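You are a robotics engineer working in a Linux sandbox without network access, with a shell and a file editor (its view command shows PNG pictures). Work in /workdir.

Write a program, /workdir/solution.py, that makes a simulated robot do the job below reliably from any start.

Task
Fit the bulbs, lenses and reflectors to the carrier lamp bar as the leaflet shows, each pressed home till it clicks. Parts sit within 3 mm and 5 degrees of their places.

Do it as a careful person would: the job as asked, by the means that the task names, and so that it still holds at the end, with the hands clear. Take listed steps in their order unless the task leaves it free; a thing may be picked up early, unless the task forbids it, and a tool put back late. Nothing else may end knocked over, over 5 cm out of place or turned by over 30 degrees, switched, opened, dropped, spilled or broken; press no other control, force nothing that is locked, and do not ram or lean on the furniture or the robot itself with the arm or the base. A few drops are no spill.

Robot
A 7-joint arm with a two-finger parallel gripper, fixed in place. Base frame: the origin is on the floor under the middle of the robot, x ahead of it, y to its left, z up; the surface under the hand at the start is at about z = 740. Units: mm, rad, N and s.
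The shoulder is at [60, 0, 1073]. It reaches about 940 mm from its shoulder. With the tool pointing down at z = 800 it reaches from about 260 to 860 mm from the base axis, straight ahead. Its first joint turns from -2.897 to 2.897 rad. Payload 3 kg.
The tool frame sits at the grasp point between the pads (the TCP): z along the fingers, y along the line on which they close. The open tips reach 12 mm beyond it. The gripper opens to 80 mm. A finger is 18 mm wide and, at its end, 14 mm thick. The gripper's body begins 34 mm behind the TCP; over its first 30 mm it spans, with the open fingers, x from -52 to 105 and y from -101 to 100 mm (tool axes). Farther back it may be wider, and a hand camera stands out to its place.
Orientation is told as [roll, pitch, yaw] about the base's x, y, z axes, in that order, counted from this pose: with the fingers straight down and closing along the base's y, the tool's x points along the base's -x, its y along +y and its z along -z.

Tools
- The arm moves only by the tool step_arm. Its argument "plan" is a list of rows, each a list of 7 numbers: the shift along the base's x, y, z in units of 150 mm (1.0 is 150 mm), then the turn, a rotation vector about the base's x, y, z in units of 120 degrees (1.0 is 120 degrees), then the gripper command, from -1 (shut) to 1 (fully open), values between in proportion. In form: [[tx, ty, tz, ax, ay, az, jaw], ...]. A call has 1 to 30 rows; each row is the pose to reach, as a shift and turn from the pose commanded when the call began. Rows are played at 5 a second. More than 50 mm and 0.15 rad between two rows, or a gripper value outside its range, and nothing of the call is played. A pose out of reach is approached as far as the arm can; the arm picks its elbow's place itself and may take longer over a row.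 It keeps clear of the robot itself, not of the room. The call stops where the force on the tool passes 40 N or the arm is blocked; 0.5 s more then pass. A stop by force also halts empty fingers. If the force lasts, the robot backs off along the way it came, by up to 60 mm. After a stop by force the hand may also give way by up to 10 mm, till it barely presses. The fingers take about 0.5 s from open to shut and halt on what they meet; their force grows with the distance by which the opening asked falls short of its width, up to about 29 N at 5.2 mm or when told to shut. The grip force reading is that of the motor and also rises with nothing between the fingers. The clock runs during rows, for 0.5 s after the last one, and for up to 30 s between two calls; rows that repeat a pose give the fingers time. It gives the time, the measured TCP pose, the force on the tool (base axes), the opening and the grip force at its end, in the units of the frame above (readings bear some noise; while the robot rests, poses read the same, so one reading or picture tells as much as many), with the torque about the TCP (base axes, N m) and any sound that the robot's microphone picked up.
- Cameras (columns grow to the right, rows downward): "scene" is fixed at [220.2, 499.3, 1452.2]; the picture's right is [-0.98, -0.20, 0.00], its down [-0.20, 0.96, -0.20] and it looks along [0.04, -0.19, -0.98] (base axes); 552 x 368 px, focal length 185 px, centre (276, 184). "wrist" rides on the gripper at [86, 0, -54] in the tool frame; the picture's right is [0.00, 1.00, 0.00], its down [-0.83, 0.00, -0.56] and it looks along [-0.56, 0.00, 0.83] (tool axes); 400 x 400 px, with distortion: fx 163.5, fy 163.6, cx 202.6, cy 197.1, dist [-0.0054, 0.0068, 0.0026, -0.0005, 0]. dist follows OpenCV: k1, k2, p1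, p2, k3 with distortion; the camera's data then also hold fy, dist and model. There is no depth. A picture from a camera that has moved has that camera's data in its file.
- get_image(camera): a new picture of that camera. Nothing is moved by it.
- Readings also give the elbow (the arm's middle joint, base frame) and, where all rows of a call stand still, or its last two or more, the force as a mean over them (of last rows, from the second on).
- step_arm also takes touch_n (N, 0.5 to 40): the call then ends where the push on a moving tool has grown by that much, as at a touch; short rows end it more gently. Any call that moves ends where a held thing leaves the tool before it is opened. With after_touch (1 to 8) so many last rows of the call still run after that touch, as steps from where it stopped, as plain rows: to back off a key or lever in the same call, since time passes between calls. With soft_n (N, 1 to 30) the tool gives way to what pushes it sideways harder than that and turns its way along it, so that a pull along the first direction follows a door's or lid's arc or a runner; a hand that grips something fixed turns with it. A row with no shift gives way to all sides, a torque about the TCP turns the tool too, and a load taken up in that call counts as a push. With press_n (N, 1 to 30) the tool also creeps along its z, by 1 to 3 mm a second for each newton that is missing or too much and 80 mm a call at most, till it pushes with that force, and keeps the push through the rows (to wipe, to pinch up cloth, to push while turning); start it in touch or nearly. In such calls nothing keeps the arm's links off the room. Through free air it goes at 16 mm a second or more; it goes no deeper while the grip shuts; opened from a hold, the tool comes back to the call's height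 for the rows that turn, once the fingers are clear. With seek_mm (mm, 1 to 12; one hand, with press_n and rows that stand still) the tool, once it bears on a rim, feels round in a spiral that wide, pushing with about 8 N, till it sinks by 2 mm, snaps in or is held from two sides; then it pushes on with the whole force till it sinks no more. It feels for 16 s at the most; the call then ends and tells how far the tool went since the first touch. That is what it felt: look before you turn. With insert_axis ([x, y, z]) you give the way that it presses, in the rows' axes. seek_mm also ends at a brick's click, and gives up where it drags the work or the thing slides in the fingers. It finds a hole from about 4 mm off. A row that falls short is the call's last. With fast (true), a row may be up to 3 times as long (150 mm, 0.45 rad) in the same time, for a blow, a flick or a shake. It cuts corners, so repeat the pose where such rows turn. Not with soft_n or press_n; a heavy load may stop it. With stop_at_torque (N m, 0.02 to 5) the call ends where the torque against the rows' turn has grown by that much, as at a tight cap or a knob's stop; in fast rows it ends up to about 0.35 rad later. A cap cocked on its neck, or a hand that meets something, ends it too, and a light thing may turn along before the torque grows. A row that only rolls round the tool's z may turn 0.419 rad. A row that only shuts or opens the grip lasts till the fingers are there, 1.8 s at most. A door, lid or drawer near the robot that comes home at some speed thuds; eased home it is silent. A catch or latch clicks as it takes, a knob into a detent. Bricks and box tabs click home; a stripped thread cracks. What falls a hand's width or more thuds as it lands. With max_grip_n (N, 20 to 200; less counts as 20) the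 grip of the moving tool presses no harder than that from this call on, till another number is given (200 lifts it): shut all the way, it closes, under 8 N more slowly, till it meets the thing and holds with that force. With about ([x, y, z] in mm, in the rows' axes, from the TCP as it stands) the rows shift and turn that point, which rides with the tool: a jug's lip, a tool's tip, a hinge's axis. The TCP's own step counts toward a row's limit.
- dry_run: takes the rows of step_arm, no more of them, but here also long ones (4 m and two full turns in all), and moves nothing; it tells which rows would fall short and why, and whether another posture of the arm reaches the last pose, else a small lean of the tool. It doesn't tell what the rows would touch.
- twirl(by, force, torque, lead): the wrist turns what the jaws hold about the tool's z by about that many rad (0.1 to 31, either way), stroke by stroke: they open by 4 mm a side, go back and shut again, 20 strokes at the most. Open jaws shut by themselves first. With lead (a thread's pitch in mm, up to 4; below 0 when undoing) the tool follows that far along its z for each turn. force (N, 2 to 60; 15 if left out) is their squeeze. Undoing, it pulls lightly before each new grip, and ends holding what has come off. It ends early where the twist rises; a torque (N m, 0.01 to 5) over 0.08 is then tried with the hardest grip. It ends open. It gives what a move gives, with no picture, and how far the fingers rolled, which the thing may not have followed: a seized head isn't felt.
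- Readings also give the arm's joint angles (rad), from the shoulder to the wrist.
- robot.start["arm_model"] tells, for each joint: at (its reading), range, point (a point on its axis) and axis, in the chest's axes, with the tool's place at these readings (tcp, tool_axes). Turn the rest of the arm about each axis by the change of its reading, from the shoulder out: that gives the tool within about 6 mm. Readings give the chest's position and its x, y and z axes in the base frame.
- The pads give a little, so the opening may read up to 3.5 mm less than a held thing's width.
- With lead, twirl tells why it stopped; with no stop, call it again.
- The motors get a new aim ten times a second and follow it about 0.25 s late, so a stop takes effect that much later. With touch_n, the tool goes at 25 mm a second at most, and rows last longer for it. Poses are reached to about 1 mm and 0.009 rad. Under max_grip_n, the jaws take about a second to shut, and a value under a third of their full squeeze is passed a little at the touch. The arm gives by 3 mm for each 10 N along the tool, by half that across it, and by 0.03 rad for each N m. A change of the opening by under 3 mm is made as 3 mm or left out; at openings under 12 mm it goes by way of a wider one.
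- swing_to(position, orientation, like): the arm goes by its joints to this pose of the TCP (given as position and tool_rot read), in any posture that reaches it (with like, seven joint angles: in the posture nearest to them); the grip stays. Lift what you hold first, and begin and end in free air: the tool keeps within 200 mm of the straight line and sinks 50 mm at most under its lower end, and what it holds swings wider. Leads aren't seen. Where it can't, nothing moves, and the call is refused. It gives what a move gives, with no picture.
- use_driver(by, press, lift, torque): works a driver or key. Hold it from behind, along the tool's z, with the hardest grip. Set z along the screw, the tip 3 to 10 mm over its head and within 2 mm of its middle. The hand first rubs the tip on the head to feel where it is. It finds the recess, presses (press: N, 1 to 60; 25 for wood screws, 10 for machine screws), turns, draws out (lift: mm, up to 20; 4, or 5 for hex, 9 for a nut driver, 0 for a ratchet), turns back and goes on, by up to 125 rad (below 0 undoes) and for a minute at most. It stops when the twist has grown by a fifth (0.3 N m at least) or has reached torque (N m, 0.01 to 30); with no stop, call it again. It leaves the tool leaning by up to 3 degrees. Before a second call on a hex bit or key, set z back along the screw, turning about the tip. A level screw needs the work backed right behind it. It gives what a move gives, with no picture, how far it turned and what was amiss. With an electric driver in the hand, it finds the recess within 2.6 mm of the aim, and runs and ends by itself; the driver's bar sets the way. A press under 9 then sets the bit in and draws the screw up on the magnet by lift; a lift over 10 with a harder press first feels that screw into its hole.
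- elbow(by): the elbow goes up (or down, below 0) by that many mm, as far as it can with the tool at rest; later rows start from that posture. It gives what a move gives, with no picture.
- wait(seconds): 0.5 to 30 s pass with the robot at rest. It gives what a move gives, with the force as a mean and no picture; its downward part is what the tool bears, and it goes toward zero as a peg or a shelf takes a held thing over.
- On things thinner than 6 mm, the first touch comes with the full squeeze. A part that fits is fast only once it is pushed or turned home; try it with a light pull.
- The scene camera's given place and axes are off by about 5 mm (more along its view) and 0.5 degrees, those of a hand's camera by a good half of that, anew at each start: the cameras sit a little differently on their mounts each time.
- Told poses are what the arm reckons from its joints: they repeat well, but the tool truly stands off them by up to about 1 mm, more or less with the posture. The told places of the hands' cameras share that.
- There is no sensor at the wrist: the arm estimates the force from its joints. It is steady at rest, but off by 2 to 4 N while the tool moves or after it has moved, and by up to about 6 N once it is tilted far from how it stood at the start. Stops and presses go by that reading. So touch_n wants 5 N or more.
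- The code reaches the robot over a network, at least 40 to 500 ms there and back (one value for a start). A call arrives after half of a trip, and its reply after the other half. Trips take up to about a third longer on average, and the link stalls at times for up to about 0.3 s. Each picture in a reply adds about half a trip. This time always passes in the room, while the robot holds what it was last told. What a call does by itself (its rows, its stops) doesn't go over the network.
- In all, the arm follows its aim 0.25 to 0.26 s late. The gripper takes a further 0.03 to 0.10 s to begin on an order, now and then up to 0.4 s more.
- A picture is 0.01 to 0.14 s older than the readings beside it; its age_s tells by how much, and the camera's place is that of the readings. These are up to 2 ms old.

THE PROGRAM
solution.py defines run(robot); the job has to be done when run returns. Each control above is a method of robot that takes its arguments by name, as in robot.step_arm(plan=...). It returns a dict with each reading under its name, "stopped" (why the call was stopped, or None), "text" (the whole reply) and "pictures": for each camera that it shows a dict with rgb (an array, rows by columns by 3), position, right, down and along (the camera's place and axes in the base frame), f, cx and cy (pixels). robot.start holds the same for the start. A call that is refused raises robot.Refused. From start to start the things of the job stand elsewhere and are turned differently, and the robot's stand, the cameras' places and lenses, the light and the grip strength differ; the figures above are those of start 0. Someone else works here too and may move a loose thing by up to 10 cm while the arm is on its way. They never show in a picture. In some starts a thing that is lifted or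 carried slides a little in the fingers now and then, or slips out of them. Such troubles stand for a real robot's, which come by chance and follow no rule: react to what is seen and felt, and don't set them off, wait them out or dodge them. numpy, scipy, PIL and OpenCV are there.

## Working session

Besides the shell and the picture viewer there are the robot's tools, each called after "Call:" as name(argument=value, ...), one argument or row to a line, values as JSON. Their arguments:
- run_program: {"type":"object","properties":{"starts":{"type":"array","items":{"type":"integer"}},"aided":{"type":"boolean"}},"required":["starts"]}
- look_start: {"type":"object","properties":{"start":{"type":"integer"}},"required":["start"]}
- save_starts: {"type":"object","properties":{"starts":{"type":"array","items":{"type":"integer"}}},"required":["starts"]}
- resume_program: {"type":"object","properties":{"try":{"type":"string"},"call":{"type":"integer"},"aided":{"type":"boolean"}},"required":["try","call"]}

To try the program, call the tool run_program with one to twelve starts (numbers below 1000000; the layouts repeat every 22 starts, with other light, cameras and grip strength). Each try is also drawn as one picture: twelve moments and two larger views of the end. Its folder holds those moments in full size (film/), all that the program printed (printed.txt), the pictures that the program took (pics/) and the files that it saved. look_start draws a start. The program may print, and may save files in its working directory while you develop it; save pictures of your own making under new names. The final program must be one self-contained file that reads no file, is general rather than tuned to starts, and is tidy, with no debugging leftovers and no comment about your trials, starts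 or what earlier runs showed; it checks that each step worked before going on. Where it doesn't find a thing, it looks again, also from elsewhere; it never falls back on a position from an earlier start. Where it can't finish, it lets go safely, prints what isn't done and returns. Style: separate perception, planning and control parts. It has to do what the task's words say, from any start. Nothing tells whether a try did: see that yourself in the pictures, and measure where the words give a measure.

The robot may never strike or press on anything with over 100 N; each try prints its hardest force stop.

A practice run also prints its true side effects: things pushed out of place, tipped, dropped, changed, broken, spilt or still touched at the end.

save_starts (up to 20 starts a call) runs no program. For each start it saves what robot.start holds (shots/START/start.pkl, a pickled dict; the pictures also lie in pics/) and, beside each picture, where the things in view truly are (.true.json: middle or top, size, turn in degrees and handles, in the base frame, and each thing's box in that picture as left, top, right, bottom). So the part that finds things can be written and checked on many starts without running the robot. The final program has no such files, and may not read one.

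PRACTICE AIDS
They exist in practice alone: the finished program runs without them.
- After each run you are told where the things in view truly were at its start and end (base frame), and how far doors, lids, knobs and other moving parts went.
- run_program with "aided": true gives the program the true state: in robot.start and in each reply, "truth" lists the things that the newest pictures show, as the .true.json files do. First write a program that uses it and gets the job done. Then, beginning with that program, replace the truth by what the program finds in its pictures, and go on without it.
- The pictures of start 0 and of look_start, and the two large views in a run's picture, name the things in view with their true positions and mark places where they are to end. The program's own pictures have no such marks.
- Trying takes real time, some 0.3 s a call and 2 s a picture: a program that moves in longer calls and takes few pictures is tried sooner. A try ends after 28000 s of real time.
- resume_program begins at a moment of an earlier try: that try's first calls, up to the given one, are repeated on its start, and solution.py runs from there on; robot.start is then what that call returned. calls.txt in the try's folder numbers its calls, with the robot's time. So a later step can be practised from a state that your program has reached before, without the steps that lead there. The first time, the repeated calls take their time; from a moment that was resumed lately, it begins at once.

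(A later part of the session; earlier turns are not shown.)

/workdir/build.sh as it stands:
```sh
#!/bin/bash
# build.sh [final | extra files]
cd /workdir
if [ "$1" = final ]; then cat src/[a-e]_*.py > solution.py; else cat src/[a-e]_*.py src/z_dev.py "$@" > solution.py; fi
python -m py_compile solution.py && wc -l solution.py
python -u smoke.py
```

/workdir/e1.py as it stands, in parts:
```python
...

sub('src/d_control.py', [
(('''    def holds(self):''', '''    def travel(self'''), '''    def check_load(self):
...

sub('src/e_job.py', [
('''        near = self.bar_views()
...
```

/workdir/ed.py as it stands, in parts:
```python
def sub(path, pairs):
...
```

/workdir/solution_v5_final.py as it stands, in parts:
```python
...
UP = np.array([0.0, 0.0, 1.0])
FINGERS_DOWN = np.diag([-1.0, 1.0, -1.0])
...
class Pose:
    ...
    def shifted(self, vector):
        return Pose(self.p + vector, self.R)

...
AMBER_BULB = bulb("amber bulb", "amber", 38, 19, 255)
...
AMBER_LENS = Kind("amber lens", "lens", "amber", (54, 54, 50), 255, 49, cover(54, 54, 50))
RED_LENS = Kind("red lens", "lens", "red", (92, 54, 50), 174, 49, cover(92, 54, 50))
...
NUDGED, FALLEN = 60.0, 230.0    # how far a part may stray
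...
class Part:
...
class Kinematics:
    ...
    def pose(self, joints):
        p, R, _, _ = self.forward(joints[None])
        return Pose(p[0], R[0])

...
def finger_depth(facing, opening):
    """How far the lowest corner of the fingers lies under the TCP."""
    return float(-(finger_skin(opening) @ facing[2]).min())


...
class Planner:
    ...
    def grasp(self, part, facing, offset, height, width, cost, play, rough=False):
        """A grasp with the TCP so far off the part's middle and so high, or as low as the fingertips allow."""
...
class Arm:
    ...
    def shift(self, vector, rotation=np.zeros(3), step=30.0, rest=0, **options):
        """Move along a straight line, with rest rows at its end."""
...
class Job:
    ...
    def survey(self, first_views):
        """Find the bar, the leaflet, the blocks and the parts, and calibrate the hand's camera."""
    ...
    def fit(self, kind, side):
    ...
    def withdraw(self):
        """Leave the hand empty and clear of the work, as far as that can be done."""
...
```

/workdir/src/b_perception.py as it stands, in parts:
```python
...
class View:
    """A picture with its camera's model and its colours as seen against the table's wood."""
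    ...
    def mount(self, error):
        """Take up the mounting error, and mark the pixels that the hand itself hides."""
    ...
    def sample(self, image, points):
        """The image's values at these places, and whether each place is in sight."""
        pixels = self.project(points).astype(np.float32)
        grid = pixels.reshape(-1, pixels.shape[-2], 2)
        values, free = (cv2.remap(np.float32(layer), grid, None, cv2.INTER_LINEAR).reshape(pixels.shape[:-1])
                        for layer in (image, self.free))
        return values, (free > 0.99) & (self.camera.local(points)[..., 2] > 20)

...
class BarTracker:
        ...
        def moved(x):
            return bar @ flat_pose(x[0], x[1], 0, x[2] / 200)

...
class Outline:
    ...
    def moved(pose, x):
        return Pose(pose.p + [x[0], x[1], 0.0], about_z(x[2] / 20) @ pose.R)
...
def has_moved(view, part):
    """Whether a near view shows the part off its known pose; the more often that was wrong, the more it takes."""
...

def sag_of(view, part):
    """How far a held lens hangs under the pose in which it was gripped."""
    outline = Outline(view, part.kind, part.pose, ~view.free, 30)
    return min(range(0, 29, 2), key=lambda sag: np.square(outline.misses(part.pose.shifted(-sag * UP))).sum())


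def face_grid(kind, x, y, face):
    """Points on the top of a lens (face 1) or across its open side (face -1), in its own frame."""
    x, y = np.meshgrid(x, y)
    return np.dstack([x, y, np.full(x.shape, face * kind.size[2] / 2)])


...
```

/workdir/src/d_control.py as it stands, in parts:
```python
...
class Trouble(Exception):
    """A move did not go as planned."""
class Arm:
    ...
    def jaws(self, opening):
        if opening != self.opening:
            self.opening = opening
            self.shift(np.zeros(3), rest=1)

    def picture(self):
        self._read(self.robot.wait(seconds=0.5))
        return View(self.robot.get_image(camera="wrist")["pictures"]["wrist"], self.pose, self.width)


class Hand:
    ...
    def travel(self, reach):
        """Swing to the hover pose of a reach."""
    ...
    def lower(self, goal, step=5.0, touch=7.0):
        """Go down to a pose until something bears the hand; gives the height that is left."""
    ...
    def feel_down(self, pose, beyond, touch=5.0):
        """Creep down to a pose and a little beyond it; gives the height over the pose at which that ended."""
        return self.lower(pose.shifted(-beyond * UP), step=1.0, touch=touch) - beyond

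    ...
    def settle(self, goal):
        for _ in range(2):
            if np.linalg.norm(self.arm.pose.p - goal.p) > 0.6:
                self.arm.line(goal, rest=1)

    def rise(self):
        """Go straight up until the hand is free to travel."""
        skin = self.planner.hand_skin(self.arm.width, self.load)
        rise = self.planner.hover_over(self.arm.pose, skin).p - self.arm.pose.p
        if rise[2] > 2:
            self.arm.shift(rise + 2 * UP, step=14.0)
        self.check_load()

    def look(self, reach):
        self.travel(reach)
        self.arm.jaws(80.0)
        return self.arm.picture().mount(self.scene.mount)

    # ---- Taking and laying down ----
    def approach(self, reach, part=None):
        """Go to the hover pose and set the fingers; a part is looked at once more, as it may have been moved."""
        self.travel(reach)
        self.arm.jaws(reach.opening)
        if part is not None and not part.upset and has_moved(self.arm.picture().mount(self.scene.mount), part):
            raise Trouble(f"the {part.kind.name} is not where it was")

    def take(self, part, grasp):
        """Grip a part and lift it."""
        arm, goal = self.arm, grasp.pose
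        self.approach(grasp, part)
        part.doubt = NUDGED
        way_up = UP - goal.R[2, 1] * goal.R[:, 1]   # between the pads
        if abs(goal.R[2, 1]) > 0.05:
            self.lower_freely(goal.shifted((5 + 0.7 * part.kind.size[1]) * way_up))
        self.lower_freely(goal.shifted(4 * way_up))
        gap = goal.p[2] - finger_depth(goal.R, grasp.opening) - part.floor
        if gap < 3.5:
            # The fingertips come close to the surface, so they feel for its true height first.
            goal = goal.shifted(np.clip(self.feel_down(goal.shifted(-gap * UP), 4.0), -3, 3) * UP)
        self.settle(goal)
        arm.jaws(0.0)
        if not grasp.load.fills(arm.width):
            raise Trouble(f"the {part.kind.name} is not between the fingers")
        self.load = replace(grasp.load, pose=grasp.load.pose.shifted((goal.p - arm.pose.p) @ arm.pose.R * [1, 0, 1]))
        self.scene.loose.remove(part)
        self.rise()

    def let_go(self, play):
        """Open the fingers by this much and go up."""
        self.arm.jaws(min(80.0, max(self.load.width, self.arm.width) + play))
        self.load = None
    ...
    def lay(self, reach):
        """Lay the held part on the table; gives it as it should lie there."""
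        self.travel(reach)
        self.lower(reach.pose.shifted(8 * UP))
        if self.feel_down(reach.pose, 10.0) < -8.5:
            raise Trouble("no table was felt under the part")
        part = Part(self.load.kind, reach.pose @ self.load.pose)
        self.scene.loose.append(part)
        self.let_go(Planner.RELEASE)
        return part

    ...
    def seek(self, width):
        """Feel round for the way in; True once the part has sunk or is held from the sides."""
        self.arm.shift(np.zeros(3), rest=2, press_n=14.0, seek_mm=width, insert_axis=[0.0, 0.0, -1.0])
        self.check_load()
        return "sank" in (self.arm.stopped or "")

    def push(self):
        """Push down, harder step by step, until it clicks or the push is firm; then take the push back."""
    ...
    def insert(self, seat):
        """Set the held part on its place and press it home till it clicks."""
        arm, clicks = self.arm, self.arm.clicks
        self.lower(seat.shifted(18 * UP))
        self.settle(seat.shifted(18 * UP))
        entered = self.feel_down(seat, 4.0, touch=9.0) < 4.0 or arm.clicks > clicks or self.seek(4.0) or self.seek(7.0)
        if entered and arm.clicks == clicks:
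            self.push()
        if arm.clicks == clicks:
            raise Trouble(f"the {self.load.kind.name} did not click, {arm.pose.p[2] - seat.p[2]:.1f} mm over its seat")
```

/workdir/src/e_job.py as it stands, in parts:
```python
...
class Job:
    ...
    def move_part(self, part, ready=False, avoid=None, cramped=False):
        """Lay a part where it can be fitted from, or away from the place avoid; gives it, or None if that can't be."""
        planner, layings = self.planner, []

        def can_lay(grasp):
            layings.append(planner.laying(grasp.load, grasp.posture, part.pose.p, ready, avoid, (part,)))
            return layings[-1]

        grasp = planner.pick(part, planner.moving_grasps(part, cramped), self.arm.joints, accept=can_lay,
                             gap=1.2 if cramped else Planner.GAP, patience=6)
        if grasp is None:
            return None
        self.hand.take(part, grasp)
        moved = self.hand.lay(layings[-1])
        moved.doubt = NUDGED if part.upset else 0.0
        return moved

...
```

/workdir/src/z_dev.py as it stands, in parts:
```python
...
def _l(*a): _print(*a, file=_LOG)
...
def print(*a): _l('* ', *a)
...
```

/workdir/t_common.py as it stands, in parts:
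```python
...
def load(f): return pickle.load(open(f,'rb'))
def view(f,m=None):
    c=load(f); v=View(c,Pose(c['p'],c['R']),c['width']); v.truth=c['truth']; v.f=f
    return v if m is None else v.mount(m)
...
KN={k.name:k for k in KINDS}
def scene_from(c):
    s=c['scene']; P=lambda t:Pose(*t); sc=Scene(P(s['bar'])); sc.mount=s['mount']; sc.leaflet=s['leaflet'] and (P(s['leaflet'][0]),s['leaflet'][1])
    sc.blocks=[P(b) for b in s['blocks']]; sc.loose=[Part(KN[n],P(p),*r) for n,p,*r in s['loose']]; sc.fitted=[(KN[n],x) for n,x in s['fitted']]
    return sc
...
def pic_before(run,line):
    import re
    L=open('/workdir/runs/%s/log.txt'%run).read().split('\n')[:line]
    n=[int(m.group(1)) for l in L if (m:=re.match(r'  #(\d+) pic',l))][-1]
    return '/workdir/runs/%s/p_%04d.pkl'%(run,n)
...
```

View /workdir/v/a.png

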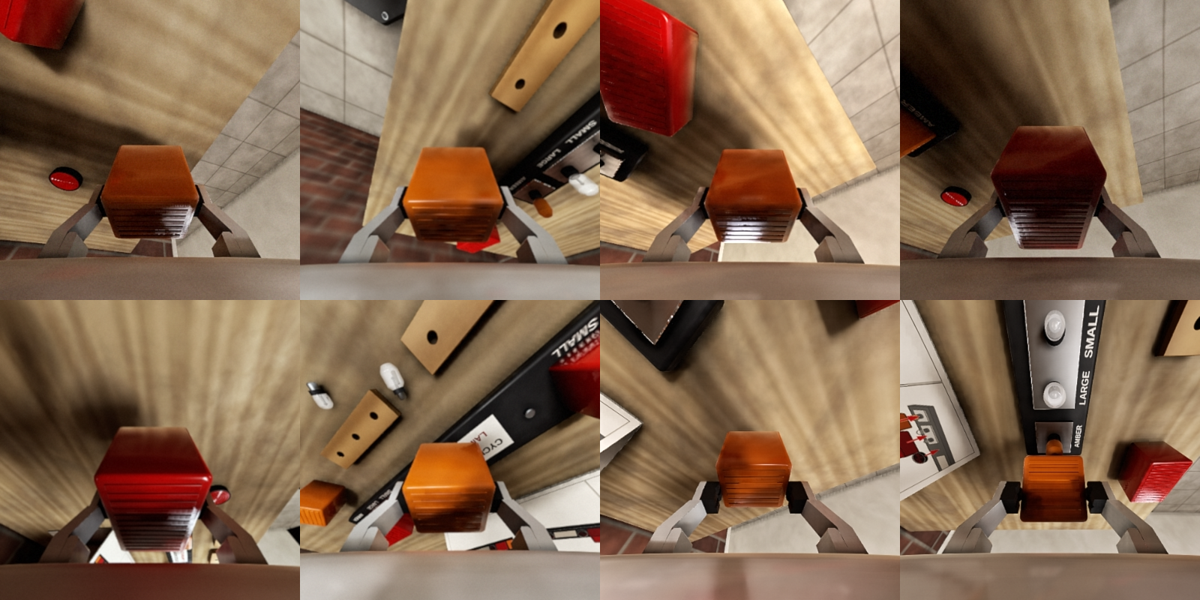

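```bash
cd /workdir && export OMP_NUM_THREADS=1 OPENBLAS_NUM_THREADS=1 && grep -n "def sample" -A10 src/b_perception.py && cat > t_sag2.py <<'E'
from t_common import *
from PIL import Image
from multiprocessing import Pool
R=pickle.load(open('/tmp/sag.pkl','rb'))
def cue(v,kind,P,w):
    # pad points that lie 10-20 mm inside the lens's outline
    out=[]
    for zs in ((-3,0,3),(3,6,9)):
        pts=np.array([(x,s*w/2,z) for x in (-5,0,5) for s in (-1,1) for z in zs],float)
        W=v.hand(pts)
        out+= [float(v.sample(v.share[kind.colour],W)[0].mean()), float(v.sample(v.share['black'],W)[0].mean()), float(v.sample(v.share['glare'],W)[0].mean())]
    return np.round(out,2).tolist()
def one(r):
    f=pic_before(r[0],r[1]); c=load(f); sc=scene_from(c); n,P,w=c['scene']['load']; v=view(f,sc.mount)
    return r[:4]+(float(r[4]),float(r[5]),r[6],round(float(P[0][2]),1),cue(v,KN[n],P,c['width']))
if __name__=='__main__':
    O=Pool(2).map(one,[r for r in R if r[4]>.99])
    pickle.dump(O,open('/tmp/sag2.pkl','wb'))
    A=np.array([o[-1] for o in O]); print(len(O)); print(np.percentile(A,[0,1,5,50,95,99,100],axis=0).round(2))
    for o in sorted(O,key=lambda o:o[-1][0]+o[-1][2])[:8]: print(o)
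    for run,pos,rot in (('032_start164',[700.2,303.2,845.9],[0,-.002,.921]),('033_start164',[684.8,155.7,856.7],[.002,-.009,1.569])):
        f=glob.glob('runs/%s/pics/4*_wrist.json'%run)[0]; c=json.load(open(f)); c['rgb']=np.array(Image.open(f[:-4]+'png').convert('RGB'))
        H=Pose(np.array(pos),Rotation.from_euler('xyz',rot).as_matrix()@FINGERS_DOWN); v=View(c,H,52.8); print(run,cue(v,AMBER_LENS,None,52.8))
E
python t_sag2.py
```

```text
95:    def sample(self, image, points):
96-        """The image's values at these places, and whether each place is in sight."""
97-        pixels = self.project(points).astype(np.float32)
98-        grid = pixels.reshape(-1, pixels.shape[-2], 2)
99-        values, free = (cv2.remap(np.float32(layer), grid, None, cv2.INTER_LINEAR).reshape(pixels.shape[:-1])
100-                        for layer in (image, self.free))
101-        return values, (free > 0.99) & (self.camera.local(points)[..., 2] > 20)
102-
103-    def detail(self, point):
104-        """Pixels per mm at this place."""
105-        return float(self.focal[0] / np.linalg.norm(point - self.camera.p))
468
[[0.   0.   0.   0.   0.   0.  ]
 [0.   0.   0.   0.03 0.   0.  ]
 [0.07 0.   0.   0.22 0.   0.  ]
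 [0.83 0.   0.   0.95 0.   0.  ]
 [1.   0.08 0.24 1.   0.   0.12]
 [1.   0.28 0.44 1.   0.07 0.43]
 [1.   0.76 0.5  1.   0.16 0.5 ]]
('017_start63', 651, 'lifted', 'red lens', 1.0, 0.6, 0, 11.4, [0.0, 0.01, 0.0, 0.14, 0.0, 0.0])
('027_start122', 157, 'lifted', 'red lens', 1.0, 0.7, 0, 32.6, [0.0, 0.76, 0.0, 0.01, 0.11, 0.0])
('027_start62', 186, 'lifted', 'red lens', 1.0, -0.2, 0, 33.9, [0.0, 0.76, 0.0, 0.17, 0.16, 0.0])
('016_start51', 646, 'lifted', 'red lens', 1.0, -0.3, 0, 10.8, [0.0, 0.19, 0.01, 0.0, 0.08, 0.0])
('017_start58', 557, 'lifted', 'amber lens', 1.0, -0.9, 1, 16.3, [0.01, 0.3, 0.0, 0.2, 0.0, 0.0])
('022_start63', 75, 'lifted', 'red lens', 1.0, 0.6, 0, 11.5, [0.02, 0.01, 0.0, 0.01, 0.0, 0.0])
('022_start63', 190, 'lifted', 'red lens', 1.0, 0.8, 0, 11.2, [0.04, 0.01, 0.0, 0.09, 0.0, 0.0])
('022_start58', 414, 'lifted', 'amber lens', 1.0, -0.6, 0, 13.2, [0.06, 0.35, 0.0, 0.39, 0.02, 0.0])
032_start164 [0.0, 0.68, 0.09, 0.02, 0.61, 0.0]
033_start164 [0.0, 0.65, 0.02, 0.0, 0.82, 0.0]
```

```bash
cd /workdir && export OMP_NUM_THREADS=1 OPENBLAS_NUM_THREADS=1 && cat > /tmp/e.py <<'E'
import sys; sys.path.insert(0,'/workdir')
from ed import sub
sub('src/b_perception.py',[(('def sag_of(','def face_grid('),'''def has_slid(view):
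    """Whether the ends of the dark pads are in sight; a lens that sits well between them hides them."""
    pads = view.hand(list(itertools.product((-5, 0, 5), (-view.opening / 2, view.opening / 2), (3, 6, 9))))
    return view.sample(view.share["black"], pads)[0].mean() > 0.35


''')])
sub('src/d_control.py',[
('''    def look(self, reach):
        self.travel(reach)
        self.arm.jaws(80.0)
        return self.arm.picture().mount(self.scene.mount)
''','''    def glance(self):
        return self.arm.picture().mount(self.scene.mount)

    def look(self, reach):
        self.travel(reach)
        self.arm.jaws(80.0)
        return self.glance()
'''),
('has_moved(self.arm.picture().mount(self.scene.mount), part)','has_moved(self.glance(), part)'),
('"""Grip a part and lift it."""','"""Grip a part and lift it; a lens that slides far down in the fingers is put back."""'),
('''        self.scene.loose.remove(part)
        self.rise()
''','''        self.scene.loose.remove(part)
        self.rise()
        if part.kind.family == "lens" and not part.upset and part.failures < 2 and has_slid(self.glance()):
            self.lay(grasp).failures = part.failures + 1
            raise Trouble(f"the {part.kind.name} has slid in the fingers")
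'''),
('''        if self.feel_down(reach.pose, 10.0) < -8.5:
            raise Trouble("no table was felt under the part")
        part = Part(self.load.kind, reach.pose @ self.load.pose)
''','''        beyond = reach.pose.p[2] - finger_depth(reach.pose.R, self.arm.width) - self.scene.table + 8
        height = self.feel_down(reach.pose, beyond)
        if height < 1.5 - beyond:
            raise Trouble("no table was felt under the part")
        part = Part(self.load.kind, reach.pose @ self.load.pose, doubt=0.0 if -6 < height < 10 else NUDGED)
'''),
(('''        self.lower(seat.shifted(18 * UP))''','''        if arm.clicks == clicks:
            raise'''),'''        over = seat.shifted(18 * UP)
        if self.lower(over) < 2.5:
            self.settle(over)
            entered = self.feel_down(seat, 4.0, touch=9.0) < 4.0 or arm.clicks > clicks
            if (entered or self.seek(4.0) or self.seek(7.0)) and arm.clicks == clicks:
                self.push()
'''),
])
sub('src/e_job.py',[('moved.doubt = NUDGED if part.upset else 0.0','moved.doubt = NUDGED if part.upset else moved.doubt')])
E
python /tmp/e.py && diff src/d_control.py src_v5/d_control.py; ./build.sh; cat t_sim.py | head -50
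```

```text
140,142d139
<     def glance(self):
<         return self.arm.picture().mount(self.scene.mount)
< 
146c143
<         return self.glance()
---
>         return self.arm.picture().mount(self.scene.mount)
154c151
<         if part is not None and not part.upset and has_moved(self.glance(), part):
---
>         if part is not None and not part.upset and has_moved(self.arm.picture().mount(self.scene.mount), part):
158c155
<         """Grip a part and lift it; a lens that slides far down in the fingers is put back."""
---
>         """Grip a part and lift it."""
177,179d173
<         if part.kind.family == "lens" and not part.upset and part.failures < 2 and has_slid(self.glance()):
<             self.lay(grasp).failures = part.failures + 1
<             raise Trouble(f"the {part.kind.name} has slid in the fingers")
191,193c185
<         beyond = reach.pose.p[2] - finger_depth(reach.pose.R, self.arm.width) - self.scene.table + 8
<         height = self.feel_down(reach.pose, beyond)
<         if height < 1.5 - beyond:
---
>         if self.feel_down(reach.pose, 10.0) < -8.5:
195c187
<         part = Part(self.load.kind, reach.pose @ self.load.pose, doubt=0.0 if -6 < height < 10 else NUDGED)
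---
>         part = Part(self.load.kind, reach.pose @ self.load.pose)
242,247c234,238
<         over = seat.shifted(18 * UP)
<         if self.lower(over) < 2.5:
<             self.settle(over)
<             entered = self.feel_down(seat, 4.0, touch=9.0) < 4.0 or arm.clicks > clicks
<             if (entered or self.seek(4.0) or self.seek(7.0)) and arm.clicks == clicks:
<                 self.push()
---
>         self.lower(seat.shifted(18 * UP))
>         self.settle(seat.shifted(18 * UP))
>         entered = self.feel_down(seat, 4.0, touch=9.0) < 4.0 or arm.clicks > clicks or self.seek(4.0) or self.seek(7.0)
>         if entered and arm.clicks == clicks:
>             self.push()
2238 solution.py
smoke ok: swing_to
# kinematic harness with perfect perception: t_sim.py seeds...
from t_common import *
from lay import things
from multiprocessing import Pool
import io,contextlib
LEAF=load('/workdir/leaf.pkl')
SLIP=float(sys.argv[2]) if len(sys.argv)>2 else 0
def layout(i,rng):
    T=[]
    for j in (i%22,i%22+22):
        if j<40:
            for t in things(j):
                if not any(t['name']==u['name'] and flat_distance(t['centre'],u['centre'])<5 for u in T): T.append(t)
    b=[t for t in T if 'carrier' in t['name']][0]; sc=Scene(flat_pose(*b['centre'][:2],740,deg(b['yaw'])))
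    fr=sc.bar if sc.bar.R[:,1]@sc.bar.p>0 else Pose(sc.bar.p,sc.bar.R@about_z(np.pi))
    L=[t for t in T if 'leaflet' in t['name']]
    if L:
        P=flat_pose(*L[0]['centre'][:2],740,fr.yaw+wrap(deg(L[0]['yaw'])-fr.yaw,np.pi)); sc.leaflet=P@flat_pose(0,-92,0,0),211.
    else: sc.leaflet=fr@flat_pose(rng.uniform(-100,100),rng.uniform(130,180),0,rng.uniform(-.15,.15)),211.
    sc.blocks=[flat_pose(*t['centre'][:2],747,deg(t['yaw'])) for t in T if 'block' in t['name']]
    for t in T:
        for k in KINDS:
            if k.name in t['name'] and sum(p.kind is k for p in sc.loose)<2: sc.loose.append(Part(k,flat_pose(*t['centre'][:2],740+k.size[2]/2,rng.uniform(0,7) if k.family=='bulb' else deg(t['yaw'])),.9,1))
    if i%22 in LEAF: sc.leaflet=flat_pose(*LEAF[i%22][:2],740,deg(LEAF[i%22][2])),213.
    while min(sc.leaflet_solids()[0].distance(p.pose.p)-p.kind.size[0]/2 for p in sc.loose)<10: sc.leaflet=sc.leaflet[0]@flat_pose(0,10,0,0),211.
    for k in KINDS:
        while sum(p.kind is k for p in sc.loose)<2:
            p=Part(k,fr@flat_pose(rng.uniform(-300,300),rng.uniform(-200,100),k.size[2]/2,rng.uniform(0,7)),.9,1)
            if fits(sc,fr,p,8): sc.loose.append(p)
    return sc,fr
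def fits(sc,fr,p,m):
    h=np.array(p.kind.size)/2; u,v,_=fr.local(p.pose.p)
    return clearance(p.pose(box_skin(-h,h,5)),sc.solids((p,)))>m and v>-225 and abs(u)<540 and flat_distance(p.pose.p,[0,0])<max(860,getattr(p,'r0',0))
def one(seed):
    rng=np.random.default_rng(seed); st=load('shots/0/start.pkl'); out=[]; t0=time.time()
    class R: start=st; Refused=KeyError
    job=Job(R); sc,fr=layout(seed,rng); job.scene=sc; pl=job.planner=Planner(job.kinematics,sc); hand=job.hand=Hand(job.arm,pl); arm=job.arm
    sc.spots=table_spots(sc); vmin=fr.local(sc.spots)[:,1].min()
    def travel(r):
        if pl.route(arm.joints,r.posture,arm.opening,hand.load) is None: out.append('NOROUTE'); pickle.dump((sc,arm.joints,r,arm.opening,hand.load),open('/tmp/nr%d.pkl'%seed,'wb'))
        arm.joints=r.posture; arm.pose=r.hover
    def take(p,g):
        travel(g); arm.opening=g.opening
        if seed>=22 and rng.random()<.2:
            old=p.pose; p.r0=flat_distance(old.p,[0,0])
            for _ in range(50):
                p.pose=Pose(old.p+rng.uniform(40,100)*heading(rng.uniform(0,7)),about_z(rng.uniform(-.5,.5))@old.R)
                if fits(sc,fr,p,2): out.append('~'); raise Trouble('moved')
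            p.pose=old
        if SLIP and p.kind in COVERS and not p.upset and not getattr(job,'slips',0)>1 and rng.random()<SLIP:
```

Call:
run_program(
  starts=[164,133],
)

```text
start 164: the program ran to its end; ended at 1157 s after 743 calls; force stops 0; side effects: none; picture: runs/034_start164/film.png
truly, at the start (base frame, mm): carrier lamp bar middle [683.0, -100.0, 759.0], turned -90.0 degrees; small bulb middle [766.0, 192.0, 747.0], turned -115.0 degrees; large bulb middle [491.0, -108.0, 749.0], turned 117.0 degrees; amber bulb middle [605.0, -5.0, 749.0], turned 91.0 degrees; small bulb middle [753.0, -135.0, 747.0], turned 34.0 degrees; large bulb middle [770.0, 22.0, 749.0], turned -168.0 degrees; amber bulb middle [801.0, -300.0, 749.0], turned -91.0 degrees; round reflector middle [485.0, 30.0, 746.0], turned -148.0 degrees; red lens middle [529.0, 224.0, 765.0], turned -87.0 degrees; amber lens middle [701.0, 303.0, 765.0], turned 53.0 degrees; round reflector middle [644.0, -457.0, 746.0], turned -95.0 degrees; red lens middle [475.0, -201.0, 765.0], turned -76.0 degrees; amber lens middle [888.0, -307.0, 765.0], turned -19.0 degrees; bulb block middle [553.0, 0.0, 747.0], turned -90.0 degrees; bulb block middle [553.0, -200.0, 747.0], turned -90.0 degrees
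truly, at the end (base frame, mm): carrier lamp bar middle [683.0, -100.0, 759.0], turned -90.0 degrees; round reflector middle [683.0, -4.0, 770.0], turned -58.0 degrees; red lens middle [684.0, 74.0, 789.0], turned -90.0 degrees; amber lens middle [684.0, 155.0, 789.0], turned 90.0 degrees; round reflector middle [683.0, -196.0, 770.0], turned -39.0 degrees; red lens middle [683.0, -274.0, 789.0], turned -90.0 degrees; amber lens middle [683.0, -355.0, 789.0], turned 89.0 degrees; leaflet middle [904.0, -11.0, 873.0], turned -90.0 degrees; bulb block middle [553.0, 0.0, 747.0], turned -90.0 degrees; bulb block middle [551.0, -200.0, 747.0], turned -92.0 degrees
12 fitted; calls 743 sim 1157 cpu 52

start 133: the program ran to its end; ended at 879 s after 543 calls; force stops 0; side effects: none; picture: runs/034_start133/film.png
truly, at the start (base frame, mm): carrier lamp bar middle [398.0, 496.0, 759.0], turned 136.0 degrees; small bulb middle [149.0, 411.0, 747.0], turned -115.0 degrees; large bulb middle [199.0, 322.0, 749.0], turned -106.0 degrees; amber bulb middle [264.0, 488.0, 749.0], turned 155.0 degrees; small bulb middle [433.0, 298.0, 747.0], turned 75.0 degrees; large bulb middle [409.0, 350.0, 749.0], turned -118.0 degrees; amber bulb middle [416.0, 108.0, 749.0], turned -149.0 degrees; round reflector middle [238.0, 844.0, 746.0], turned -47.0 degrees; red lens middle [99.0, 512.0, 765.0], turned -112.0 degrees; amber lens middle [88.0, 673.0, 765.0], turned -121.0 degrees; round reflector middle [614.0, 172.0, 746.0], turned -162.0 degrees; red lens middle [589.0, 38.0, 765.0], turned -127.0 degrees; amber lens middle [772.0, 199.0, 765.0], turned -67.0 degrees; bulb block middle [214.0, 426.0, 747.0], turned -45.0 degrees; bulb block middle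 [356.0, 285.0, 747.0], turned -45.0 degrees
truly, at the end (base frame, mm): carrier lamp bar middle [398.0, 496.0, 759.0], turned 136.0 degrees; round reflector middle [329.0, 562.0, 770.0], turned -140.0 degrees; red lens middle [272.0, 616.0, 789.0], turned -44.0 degrees; amber lens middle [213.0, 672.0, 789.0], turned -44.0 degrees; round reflector middle [468.0, 430.0, 770.0], turned -71.0 degrees; red lens middle [524.0, 376.0, 789.0], turned -44.0 degrees; amber lens middle [583.0, 320.0, 789.0], turned -44.0 degrees; leaflet middle [580.0, 637.0, 873.0], turned -58.0 degrees; bulb block middle [214.0, 426.0, 747.0], turned -45.0 degrees; bulb block middle [356.0, 285.0, 747.0], turned -45.0 degrees
12 fitted; calls 543 sim 879 cpu 34
```

```bash
cd /workdir && python summ.py runs/034_*; grep -n "slid\|= felt" runs/034_start164/log.txt | sed -n '1,60p' | cut -c1-140 | tail -32
```

```text
034_start133 (touch 2.2 tip 1.7)mp|mp|msp|mp|p|mp|p|p|p|p|p|mp|
034_start164 (touch 1.5 tip 1.0)mp|mp|mp|mp|mp|mR510p|p|p|p|CD(touch -0.7 tip 32.5)
    713:amber lens [180 140 25] tilt 0 None mp|
    813: right red lens: the red lens has slipped out of the fingers
   
    838:red lens [196 -128 35] tilt 90 None STOP859
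    863: right red lens: the red lens has slipped out of the fingers
   
    888:red lens [208 -125 35] tilt 90 None m
    943:red lens [244 -116 46] tilt 90 None m
    990:red lens [246 -109 25] tilt 0 None p|p|
110:= felt 1.0
145:= felt 0.7
157:= felt 3.2
179:= felt 0.3
192:= felt 1.0
228:= felt 0.8
240:= felt 1.0
262:= felt 0.3
275:= felt 0.4
318:= felt -0.1
338:= felt 0.0
351:= felt 3.4
388:= felt 0.5
401:= felt 0.7
421:= felt 0.1
434:= felt 1.3
470:= felt 0.5
482:= felt 0.1
504:= felt 0.2
519:= felt 0.5
561:= felt 1.3
606:= felt 1.1
640:= felt 0.7
652:= felt 2.2
693:= felt -0.7
746:= felt -0.9
778:= felt 1.2
918:= felt 4.4
965:= felt -0.9
1022:= felt 1.7
1056:= felt 0.9
1071:= felt 2.0
```

```bash
cd /workdir && sed -n '795,868p' runs/034_start164/log.txt | sed 's/ q \[[^]]*\]//' | cut -c1-210
```

```text
> inspect ('red lens', [477.2, -201.0, 765.2], 104, 'q0.96')
> travel ('cost 0.0', [538.3, -230.4, 829.6], 'z', [-0.25, 0.12, -0.96], 80.0)
  #538 856s swing dq 0.01  p [538.1, -230.0, 829.7] F [0.7, 0.1, 0.0] w 80.2  
  #540 pic
= inspect True red lens [475.7, -201.0, 765.2] q0.97 None
> take ('red lens', [475.7, -201.0, 765.2], 104, 'q0.97') ('cost 0.1', [475.7, -201.0, 776.2], 'z', [0.0, 0.0, -1.0], 78)
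> travel ('cost 0.1', [475.7, -201.0, 776.2], 'z', [0.0, 0.0, -1.0], 78)
  #541 860s swing dq 0.03  p [475.8, -201.2, 844.4] F [1.1, 0.2, -0.3] w 80.2  
  #542 860s step_ by [0.0, 0.0, 0.0]  p [476.1, -201.2, 844.6] F [1.0, 0.2, -0.4] w 80.2  
  #544 pic
  #545 865s step_ by [-0.4, 0.2, -64.4] {'touch_n': 7.0} p [475.6, -200.7, 780.3] F [1.3, 0.6, 2.5] w 80.2  
  #546 866s step_ by [0.1, -0.3, -4.1]  p [475.6, -200.7, 776.1] F [1.2, 0.0, 2.3] w 80.2  
  #547 868s step_ by [0.0, 0.0, 0.0]  p [475.9, -201.2, 776.1] F [1.2, 0.6, 0.4] w 54.0  
  #548 869s step_ by [0.0, 0.0, 70.2]  p [475.2, -200.8, 846.1] F [0.9, 0.2, -3.0] w 54.0  
  #550 pic
> travel ('cost 0.0', [683.0, -274.6, 800.1], 'z', [0.0, 0.0, -1.0], 62)
  #551 872s swing dq 0.23  p [632.1, -261.9, 868.3] F [0.8, 0.5, -0.5] w 0.0 the held thing left the tool; the commanded pose is now the measured o 
! TROUBLE in travel the red lens has slipped out of the fingers call 551
*  right red lens: the red lens has slipped out of the fingers
> free_hand
  #552 873s step_ by [0.0, 0.0, 0.0]  p [631.7, -262.3, 869.4] F [1.4, 0.3, 0.6] w 9.9  
  #553 874s step_ by [0.0, 0.0, 10.0]  p [631.6, -262.0, 879.4] F [0.2, -0.9, 0.5] w 9.9  
> inspect ('red lens', [632.0, -261.6, 765.2], 0, 'q0.00')
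> examine ('red lens', [632.0, -261.6, 765.2], 0, 'q0.00')
> travel ('cost 0.1', [638.4, -329.0, 924.6], 'z', [-0.03, 0.27, -0.96], 80.0)
  #554 875s swing dq 0.02  p [638.4, -329.1, 924.6] F [-1.3, 1.5, 0.0] w 9.9  
  #555 877s step_ by [0.0, 0.0, 0.0]  p [638.5, -329.1, 924.8] F [-1.0, 1.7, 0.0] w 80.2  
  #557 pic
> travel ('cost 0.1', [582.1, -359.7, 906.6], 'z', [-0.13, 0.24, -0.96], 80.0)
  #558 880s swing dq 0.01  p [582.0, -360.2, 907.0] F [0.7, -0.1, 1.4] w 80.2  
  #560 pic
> travel ('cost 0.0', [577.0, -255.6, 890.0], 'z', [-0.05, -0.09, -0.99], 80.0)
  #561 883s swing dq 0.00  p [577.2, -255.5, 890.0] F [-0.5, -0.4, 0.8] w 80.2  
  #563 pic
> travel ('cost 0.0', [505.2, -272.8, 890.0], 'z', [0.09, -0.05, -0.99], 80.0)
  #564 887s swing dq 0.03  p [505.7, -273.1, 890.3] F [1.2, 0.9, -0.8] w 80.2  
  #566 pic
> travel ('cost 0.0', [522.5, -344.6, 890.0], 'z', [0.05, 0.09, -0.99], 80.0)
  #567 892s swing dq 0.02  p [522.9, -344.7, 890.1] F [0.4, 2.5, 1.1] w 80.2  
  #569 pic
> travel ('cost 0.0', [594.3, -327.4, 890.0], 'z', [-0.09, 0.05, -0.99], 80.0)
  #570 896s swing dq 0.01  p [594.4, -327.5, 890.8] F [-1.8, 1.8, 1.2] w 80.2  
  #572 pic
= examine red lens ([196.0, -128.0, 35.0], 'tilt', 90) None
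= inspect True red lens [555.0, -295.7, 775.5] q0.00 None
> check_bar
> travel ('cost 0.0', [723.3, -100.4, 990.5], 'z', [-0.44, 0.0, -0.9], 80.0)
  #573 902s swing dq 0.05  p [723.2, -100.9, 990.1] F [0.8, 0.5, -0.3] w 80.2  
  #575 pic
= bar [684.0, -100.5] -90.18 [] 2
> search red lens
> inspect ('red lens', [555.0, -295.7, 775.5], 64, 'q0.00')
= inspect True red lens [555.0, -295.7, 775.5] q0.00 None
> make_ready ('red lens', [555.0, -295.7, 775.5], 64, 'q0.00') 1
> move_part ('red lens', [555.0, -295.7, 775.5], 64, 'q0.00')
> take ('red lens', [555.0, -295.7, 775.5], 64, 'q0.00') ('cost 10.0', [536.6, -334.0, 799.0], 'z', [0.34, 0.7, -0.63], 74)
> travel ('cost 10.0', [536.6, -334.0, 799.0], 'z', [0.34, 0.7, -0.63], 74)
  #576 906s swing dq 0.01  p [536.5, -334.5, 875.2] F [-1.7, 1.6, 3.3] w 80.2  
  #577 907s step_ by [0.0, 0.0, 0.0]  p [536.7, -334.2, 875.3] F [-1.7, 1.6, 3.4] w 74.1  
  #578 910s step_ by [-0.1, 0.2, -72.3] {'touch_n': 7.0} p [537.0, -333.8, 802.5] F [-0.8, 2.9, 2.8] w 74.1  
  #579 911s step_ by [-0.4, -0.2, 0.5]  p [535.9, -334.5, 803.5] F [0.1, 3.3, 1.4] w 74.1  
  #580 912s step_ by [0.7, 0.5, -0.5]  p [537.0, -333.9, 802.7] F [-0.6, 2.8, 1.8] w 74.1  
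  #581 913s step_ by [-0.4, -0.1, -3.7]  p [536.3, -334.1, 799.4] F [-0.9, 3.1, 1.9] w 74.1  
  #582 914s step_ by [0.0, 0.0, 0.0]  p [536.3, -334.3, 799.3] F [-1.0, 3.0, 1.7] w 49.8  
  #583 916s step_ by [0.0, 0.0, 62.0]  p [536.2, -334.2, 852.9] F [0.6, 1.7, 0.6] w 0.0 stopped in row 5: the held thing left the tool; the commanded pose is  {'stopped in row 5': 'the held thing left the tool;
! TROUBLE in take the red lens has slipped out of the fingers call 583
! TROUBLE in move_part the red lens has slipped out of the fingers call 583
! TROUBLE in make_ready the red lens has slipped out of the fingers call 583
*  right red lens: the red lens has slipped out of the fingers
> free_hand
  #584 917s step_ by [0.0, 0.0, 0.0]  p [536.5, -334.5, 853.0] F [0.6, 1.7, 1.5] w 9.9  
  #585 918s step_ by [0.0, 0.0, 26.0]  p [536.4, -333.9, 878.8] F [-0.9, -0.1, 1.4] w 9.9  
> inspect ('red lens', [554.5, -295.6, 765.2], 0, 'q0.00')
> examine ('red lens', [554.5, -295.6, 765.2], 0, 'q0.00')
```

```bash
cd /workdir && cat exp_slip.py
```

```text
def experiment(robot):
    """covers only; each is let fall once near the bar's edge, to practise the recovery"""
    job = Job(robot); job.survey([View(robot.start["pictures"]["scene"]), View(robot.start["pictures"]["wrist"], job.arm.pose, job.arm.width)]); sc, pl, hand, arm = job.scene, job.planner, job.hand, job.arm
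    rng = np.random.default_rng(int(robot.start['pictures']['wrist']['rgb'].sum()) % 100000)
    take, todo = hand.take, []
    def dropping(part, grasp):
        take(part, grasp)
        if not todo or part.kind is not todo[0]: return
        todo.pop(); kind = part.kind; fr = job.facing_frame()
        for _ in range(30):
            x, y = rng.uniform(-270, 270), -rng.uniform(15, 62)
            spot = sc.bar([x, 0, 0]) + fr.R[:, 1] * y
            if any(flat_distance(spot, sc.place(k, s).p) < 90 for k, s in sc.fitted if k.family == 'lens'): continue
            opts = [Reach(Pose(spot + (kind.size[2] / 2 + 40) * UP, about_z(rng.uniform(0, 6.3))) @ hand.load.pose.inverse(), 80.0, 0.0, hand.load) for _ in range(12)]
            reach = pl.choose(opts, arm.joints, [])
            if reach: break
        hand.travel(reach); arm.shift(rng.uniform(0, 20) * UP); arm.jaws(80.0); arm.jaws(0.0)
        _l('* DROP', kind.name, round(x), round(y)); hand.check_load()
    hand.take = dropping
    steps = STEPS[6:]; steps = [steps[i] for i in rng.permutation(6)[:4]]
    for kind, side in steps:
        todo[:] = [kind]
        try: job.fit(kind, side)
        except Trouble as e: print('GAVE UP', e); job.withdraw()
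```

```bash
cd /workdir && cat > exp_sag.py <<'E'


def experiment(robot):
    """lenses only; each is first gripped too high, as if it had slid; every second one without the picture check"""
    global has_slid
    job = Job(robot); job.survey([View(robot.start["pictures"]["scene"]), View(robot.start["pictures"]["wrist"], job.arm.pose, job.arm.width)]); sc, pl, hand, arm = job.scene, job.planner, job.hand, job.arm
    jaws, take, todo, real, blind, armed = arm.jaws, hand.take, [], has_slid, [False], []
    def high(opening):
        if opening == 0.0 and armed:
            sag = armed.pop(); arm.shift(sag * UP, rest=1); jaws(0.0); arm.pose = arm.pose.shifted(-sag * UP); _l('* SAG', sag, 'blind', blind[0])
        else: jaws(opening)
    def taking(part, grasp):
        if todo and part.kind.family == 'lens' and grasp.pose.R[2, 2] < -0.97:
            armed[:] = [todo.pop() + 776 - grasp.pose.p[2]]
        take(part, grasp)
    def check(view):
        r = real(view); _l('= slid', r); return r and not blind[0]
    arm.jaws, hand.take, has_slid = high, taking, check
    job.fit(AMBER_BULB, -1)
    for i, (kind, side, sag) in enumerate([(AMBER_LENS, -1, 22), (RED_LENS, -1, 22), (AMBER_LENS, 1, 21), (RED_LENS, 1, 15)]):
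        todo[:] = [sag]; blind[0] = i % 2 == int(sc.bar.p[1] > 0)
        try: job.fit(kind, side)
        except Trouble as e: print('GAVE UP', e); job.withdraw()
E
./build.sh exp_sag.py
```

```text
2261 solution.py
smoke ok: swing_to
```

Call:
run_program(
  starts=[164,133],
  aided=true,
)

```text
start 164: the program ran to its end; ended at 809 s after 563 calls; force stops 0; side effects: none; picture: runs/035_start164/film.png
truly, at the start (base frame, mm): carrier lamp bar middle [683.0, -100.0, 759.0], turned -90.0 degrees; small bulb middle [766.0, 192.0, 747.0], turned -115.0 degrees; large bulb middle [491.0, -108.0, 749.0], turned 117.0 degrees; amber bulb middle [605.0, -5.0, 749.0], turned 91.0 degrees; small bulb middle [753.0, -135.0, 747.0], turned 34.0 degrees; large bulb middle [770.0, 22.0, 749.0], turned -168.0 degrees; amber bulb middle [801.0, -300.0, 749.0], turned -91.0 degrees; round reflector middle [485.0, 30.0, 746.0], turned -148.0 degrees; red lens middle [529.0, 224.0, 765.0], turned -87.0 degrees; amber lens middle [701.0, 303.0, 765.0], turned 53.0 degrees; round reflector middle [644.0, -457.0, 746.0], turned -95.0 degrees; red lens middle [475.0, -201.0, 765.0], turned -76.0 degrees; amber lens middle [888.0, -307.0, 765.0], turned -19.0 degrees; bulb block middle [553.0, 0.0, 747.0], turned -90.0 degrees; bulb block middle [553.0, -200.0, 747.0], turned -90.0 degrees
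truly, at the end (base frame, mm): carrier lamp bar middle [679.0, -101.0, 759.0], turned -91.0 degrees; small bulb middle [766.0, 192.0, 747.0], turned -115.0 degrees; large bulb middle [491.0, -108.0, 749.0], turned 117.0 degrees; small bulb middle [753.0, -135.0, 747.0], turned 34.0 degrees; large bulb middle [770.0, 22.0, 749.0], turned -168.0 degrees; amber bulb middle [522.0, 142.0, 750.0], turned 14.0 degrees; round reflector middle [477.0, -57.0, 746.0], turned -149.0 degrees; red lens middle [682.0, 73.0, 789.0], turned -91.0 degrees; amber lens middle [684.0, 154.0, 789.0], turned 89.0 degrees; round reflector middle [644.0, -457.0, 746.0], turned -95.0 degrees; red lens middle [675.0, -275.0, 789.0], turned -91.0 degrees; amber lens middle [674.0, -356.0, 789.0], turned -91.0 degrees; leaflet middle [904.0, -11.0, 873.0], turned -90.0 degrees; bulb block middle [553.0, -200.0, 747.0], turned -90.0 degrees; bulb block middle [553.0, 0.0, 747.0], turned -90.0 degrees
5 fitted; calls 563 sim 809 cpu 49

start 133: the program ran to its end; ended at 663 s after 442 calls; force stops 0; side effects: none; picture: runs/035_start133/film.png
truly, at the start (base frame, mm): carrier lamp bar middle [398.0, 496.0, 759.0], turned 136.0 degrees; small bulb middle [149.0, 411.0, 747.0], turned -115.0 degrees; large bulb middle [199.0, 322.0, 749.0], turned -106.0 degrees; amber bulb middle [264.0, 488.0, 749.0], turned 155.0 degrees; small bulb middle [433.0, 298.0, 747.0], turned 75.0 degrees; large bulb middle [409.0, 350.0, 749.0], turned -118.0 degrees; amber bulb middle [416.0, 108.0, 749.0], turned -149.0 degrees; round reflector middle [238.0, 844.0, 746.0], turned -47.0 degrees; red lens middle [99.0, 512.0, 765.0], turned -112.0 degrees; amber lens middle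 [88.0, 673.0, 765.0], turned -121.0 degrees; round reflector middle [614.0, 172.0, 746.0], turned -162.0 degrees; red lens middle [589.0, 38.0, 765.0], turned -127.0 degrees; amber lens middle [772.0, 199.0, 765.0], turned -67.0 degrees; bulb block middle [214.0, 426.0, 747.0], turned -45.0 degrees; bulb block middle [356.0, 285.0, 747.0], turned -45.0 degrees
truly, at the end (base frame, mm): carrier lamp bar middle [398.0, 489.0, 759.0], turned 138.0 degrees; small bulb middle [149.0, 411.0, 747.0], turned -115.0 degrees; large bulb middle [199.0, 322.0, 749.0], turned -106.0 degrees; amber bulb middle [264.0, 488.0, 749.0], turned 155.0 degrees; small bulb middle [433.0, 298.0, 747.0], turned 75.0 degrees; large bulb middle [409.0, 350.0, 749.0], turned -118.0 degrees; round reflector middle [238.0, 844.0, 746.0], turned -47.0 degrees; red lens middle [268.0, 605.0, 789.0], turned -42.0 degrees; amber lens middle [208.0, 659.0, 789.0], turned -42.0 degrees; round reflector middle [614.0, 172.0, 746.0], turned -162.0 degrees; red lens middle [528.0, 373.0, 789.0], turned -42.0 degrees; amber lens middle [588.0, 319.0, 789.0], turned -42.0 degrees; leaflet middle [580.0, 637.0, 873.0], turned -58.0 degrees; bulb block middle [214.0, 426.0, 747.0], turned -45.0 degrees; bulb block middle [356.0, 285.0, 747.0], turned -45.0 degrees
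5 fitted; calls 442 sim 663 cpu 35
```

```bash
cd /workdir && for d in runs/035_*; do echo $d; grep -n "^\* \|= slid\|= held\|= insert\|= felt\|= examine\|> seek\|> push\|= bar" $d/log.txt | awk '/SAG/{f=1} f' | cut -c1-130 | sed 's/np.float64//g'; done
```

```text
runs/035_start133
156:* SAG 20.900381539660543 blind False
159:= slid True
164:= held moved amber lens ([1.0, 0.1, 22.0], 'world', [-0.4, 1.0, -22.0], 'tilt', 0)
169:= felt 21.4
173:*  left amber lens: the amber lens has slid in the fingers
197:= examine amber lens ([-477.0, -44.0, 25.0], 'tilt', 0) ('true', 0, [1.0, -1.0, 1.0])
207:= bar [397.8, 495.7] 136.45 ('err', [-0.0, 0.4], 0.45) 11
226:= slid False
228:= held lifted amber lens ([1.0, -0.7, 1.3], 'world', [-1.0, 0.6, -1.3], 'tilt', 0)
232:= held moved amber lens ([0.7, 0.0, 1.2], 'world', [-0.5, 0.5, -1.2], 'tilt', 0)
238:= felt 1.2
239:> push
247:= insert amber lens off [0.6, -0.4, -0.1]
256:= bar [397.9, 495.8] 136.48 ('err', [-0.1, 0.2], 0.48) 10
273:* SAG 20.900381539660543 blind True
276:*  left red lens: the red lens has slipped out of the fingers
301:= examine red lens ([-453.0, 198.0, 25.0], 'tilt', 0) ('true', 0, [2.0, 1.0, 1.0])
310:= bar [397.8, 496.1] 136.47 ('err', [0.2, 0.1], 0.47) 10
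329:= slid False
331:= held lifted red lens ([-0.5, 0.2, 1.5], 'world', [0.0, 0.5, -1.5], 'tilt', 0)
336:= held moved red lens ([0.0, -0.6, 0.7], 'world', [0.4, 0.4, -0.7], 'tilt', 0)
344:= felt 1.6
345:> push
352:= insert red lens off [0.0, 0.0, -0.0]
361:= bar [398.0, 495.8] 136.47 ('err', [-0.2, 0.1], 0.47) 9
379:* SAG 19.900381539660543 blind False
382:= slid True
387:= held moved amber lens ([1.3, 0.2, 20.6], 'world', [-0.8, -1.1, -20.6], 'tilt', 0)
392:= felt 19.9
396:*  right amber lens: the amber lens has slid in the fingers
420:= examine amber lens ([345.0, 84.0, 25.0], 'tilt', 0) ('true', 0, [1.0, -0.0, 1.0])
429:= bar [397.8, 496.2] 136.46 ('err', [0.3, -0.0], 0.46) 9
447:= slid False
449:= held lifted amber lens ([1.5, -0.1, 1.2], 'world', [-0.7, -1.3, -1.2], 'tilt', 0)
453:= held moved amber lens ([1.5, 0.0, 0.8], 'world', [1.1, -1.1, -0.8], 'tilt', 1)
460:= felt 1.1
461:> push
466:= insert amber lens off [-0.5, 0.9, 0.1]
475:= bar [397.9, 496.3] 136.46 ('err', [0.3, -0.1], 0.46) 8
492:* SAG 13.900381539660543 blind True
495:= slid True
497:= held lifted red lens ([0.7, 0.5, 15.2], 'world', [-0.6, -0.4, -15.2], 'tilt', 0)
501:= held moved red lens ([0.7, 0.4, 15.1], 'world', [0.2, -0.7, -15.1], 'tilt', 0)
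507:= felt 15.2
508:> seek 4.0
510:> seek 7.0
513:*  right red lens: the red lens did not click, 15.1 mm over its seat
521:= held moved red lens ([-1.7, -0.3, 15.1], 'world', [-1.2, 1.1, -15.1], 'tilt', 4)
526:= felt 14.2
550:= examine red lens ([264.0, 157.0, 25.0], 'tilt', 0) ('true', 0, [0.0, 0.0, 1.0])
559:= bar [397.7, 488.7] 138.26 ('err', [0.0, 0.4], 0.26) 8
578:= slid False
580:= held lifted red lens ([-0.3, -0.9, 0.8], 'world', [0.3, 0.9, -0.8], 'tilt', 0)
585:= held moved red lens ([-0.6, 0.1, 0.7], 'world', [-0.5, 0.3, -0.7], 'tilt', 1)
593:= felt 1.4
594:> push
600:= insert red lens off [0.3, 0.1, -0.1]
609:= bar [397.8, 488.8] 138.24 ('err', [0.0, 0.3], 0.24) 7
runs/035_start164
162:* SAG 22.00004677564914 blind True
165:= slid True
167:= held lifted amber lens ([0.9, 0.2, 22.3], 'world', [-0.7, -0.6, -22.3], 'tilt', 0)
171:= held moved amber lens ([0.6, -0.2, 21.5], 'world', [0.1, -0.6, -21.5], 'tilt', 0)
176:*  left amber lens: the amber lens did not click, 23.5 mm over its seat
183:= held moved amber lens ([7.4, 0.2, 24.6], 'world', [2.8, -6.9, -24.6], 'tilt', 15)
190:= felt 29.4
214:= examine amber lens ([-357.0, -37.0, 25.0], 'tilt', 0) ('true', 0, [-0.0, -0.0, 0.0])
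223:= bar [683.3, -100.3] -90.08 ('err', [0.3, 0.3], -0.08) 11
243:= slid False
245:= held lifted amber lens ([-0.2, 0.8, 0.1], 'world', [-0.8, -0.1, -0.1], 'tilt', 0)
249:= held moved amber lens ([0.1, 0.2, 0.1], 'world', [-0.2, -0.1, -0.1], 'tilt', 0)
255:= felt 1.5
256:> push
263:= insert amber lens off [-0.3, 0.0, 0.3]
272:= bar [683.5, -100.3] -90.1 ('err', [0.3, 0.5], -0.1) 10
289:* SAG 22.00004677564914 blind False
292:= slid True
297:= held moved red lens ([1.1, -0.3, 22.3], 'world', [0.2, -0.9, -22.3], 'tilt', 0)
302:= felt 22.1
306:*  left red lens: the red lens has slid in the fingers
330:= examine red lens ([-325.0, -153.0, 25.0], 'tilt', 0) ('true', 0, [1.0, 1.0, 0.0])
339:= bar [683.3, -100.3] -90.09 ('err', [0.3, 0.3], -0.09) 10
359:= slid False
361:= held lifted red lens ([0.6, -0.0, 0.1], 'world', [0.0, -0.6, -0.1], 'tilt', 0)
366:= held moved red lens ([0.2, 0.1, -0.2], 'world', [-0.1, -0.2, 0.2], 'tilt', 0)
373:= felt 1.3
374:> push
381:= insert red lens off [0.1, 0.4, 0.3]
390:= bar [683.3, -100.2] -90.1 ('err', [0.2, 0.3], -0.1) 9
414:= felt -0.3
436:= examine amber lens ([169.0, 172.0, 25.0], 'tilt', 0) ('true', 0, [-1.0, 1.0, 0.0])
472:= held lifted amber bulb ([-0.1, -0.2, -0.1], 'world', [0.1, -0.2, 0.1], 'tilt', 91)
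478:= held moved amber bulb ([-0.4, -0.5, 1.3], 'world', [0.8, -0.3, -1.2], 'tilt', 91)
483:= felt 0.4
508:= felt -0.3
536:= examine amber lens ([171.0, 104.0, 25.0], 'tilt', 0) ('true', 0, [1.0, -1.0, 0.0])
556:* SAG 12.000046775649139 blind True
559:= slid True
561:= held lifted amber lens ([-0.3, 0.7, 12.4], 'world', [-0.4, -0.5, -12.4], 'tilt', 0)
565:= held moved amber lens ([-0.5, -0.0, 12.1], 'world', [-0.0, 0.5, -12.1], 'tilt', 0)
571:= felt 13.3
572:> seek 4.0
574:> seek 7.0
577:*  right amber lens: the amber lens did not click, 13.4 mm over its seat
584:= held moved amber lens ([-0.8, 0.2, 12.0], 'world', [-0.2, 0.8, -12.0], 'tilt', 2)
589:= felt 12.5
613:= examine amber lens ([245.0, -111.0, 25.0], 'tilt', 0) ('true', 0, [1.0, 1.0, 0.0])
622:= bar [679.3, -101.3] -91.2 ('err', [0.3, 0.3], -0.2) 9
640:= slid False
642:= held lifted amber lens ([0.3, -0.5, -0.1], 'world', [-0.5, 0.3, 0.1], 'tilt', 0)
646:= held moved amber lens ([0.4, -0.1, -0.1], 'world', [-0.1, 0.4, 0.1], 'tilt', 0)
652:= felt 1.9
653:> push
660:= insert amber lens off [0.4, 0.2, 0.9]
669:= bar [679.3, -101.2] -91.16 ('err', [0.2, 0.3], -0.16) 8
689:* SAG 15.000046775649139 blind False
692:= slid True
697:= held moved red lens ([-0.0, 0.1, 15.3], 'world', [0.2, 0.0, -15.3], 'tilt', 0)
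702:= felt 14.5
706:*  right red lens: the red lens has slid in the fingers
730:= examine red lens ([104.0, -202.0, 25.0], 'tilt', 0) ('true', 0, [1.0, -1.0, 0.0])
739:= bar [679.5, -101.1] -91.17 ('err', [0.1, 0.5], -0.17) 8
759:= slid False
761:= held lifted red lens ([0.5, -0.3, 0.1], 'world', [-0.4, 0.4, -0.1], 'tilt', 0)
765:= held moved red lens ([0.3, -0.3, -0.1], 'world', [-0.3, 0.4, 0.1], 'tilt', 0)
771:= felt 0.9
772:> push
778:= insert red lens off [-0.2, 0.0, -0.2]
787:= bar [679.2, -101.3] -91.17 ('err', [0.3, 0.2], -0.17) 7
```

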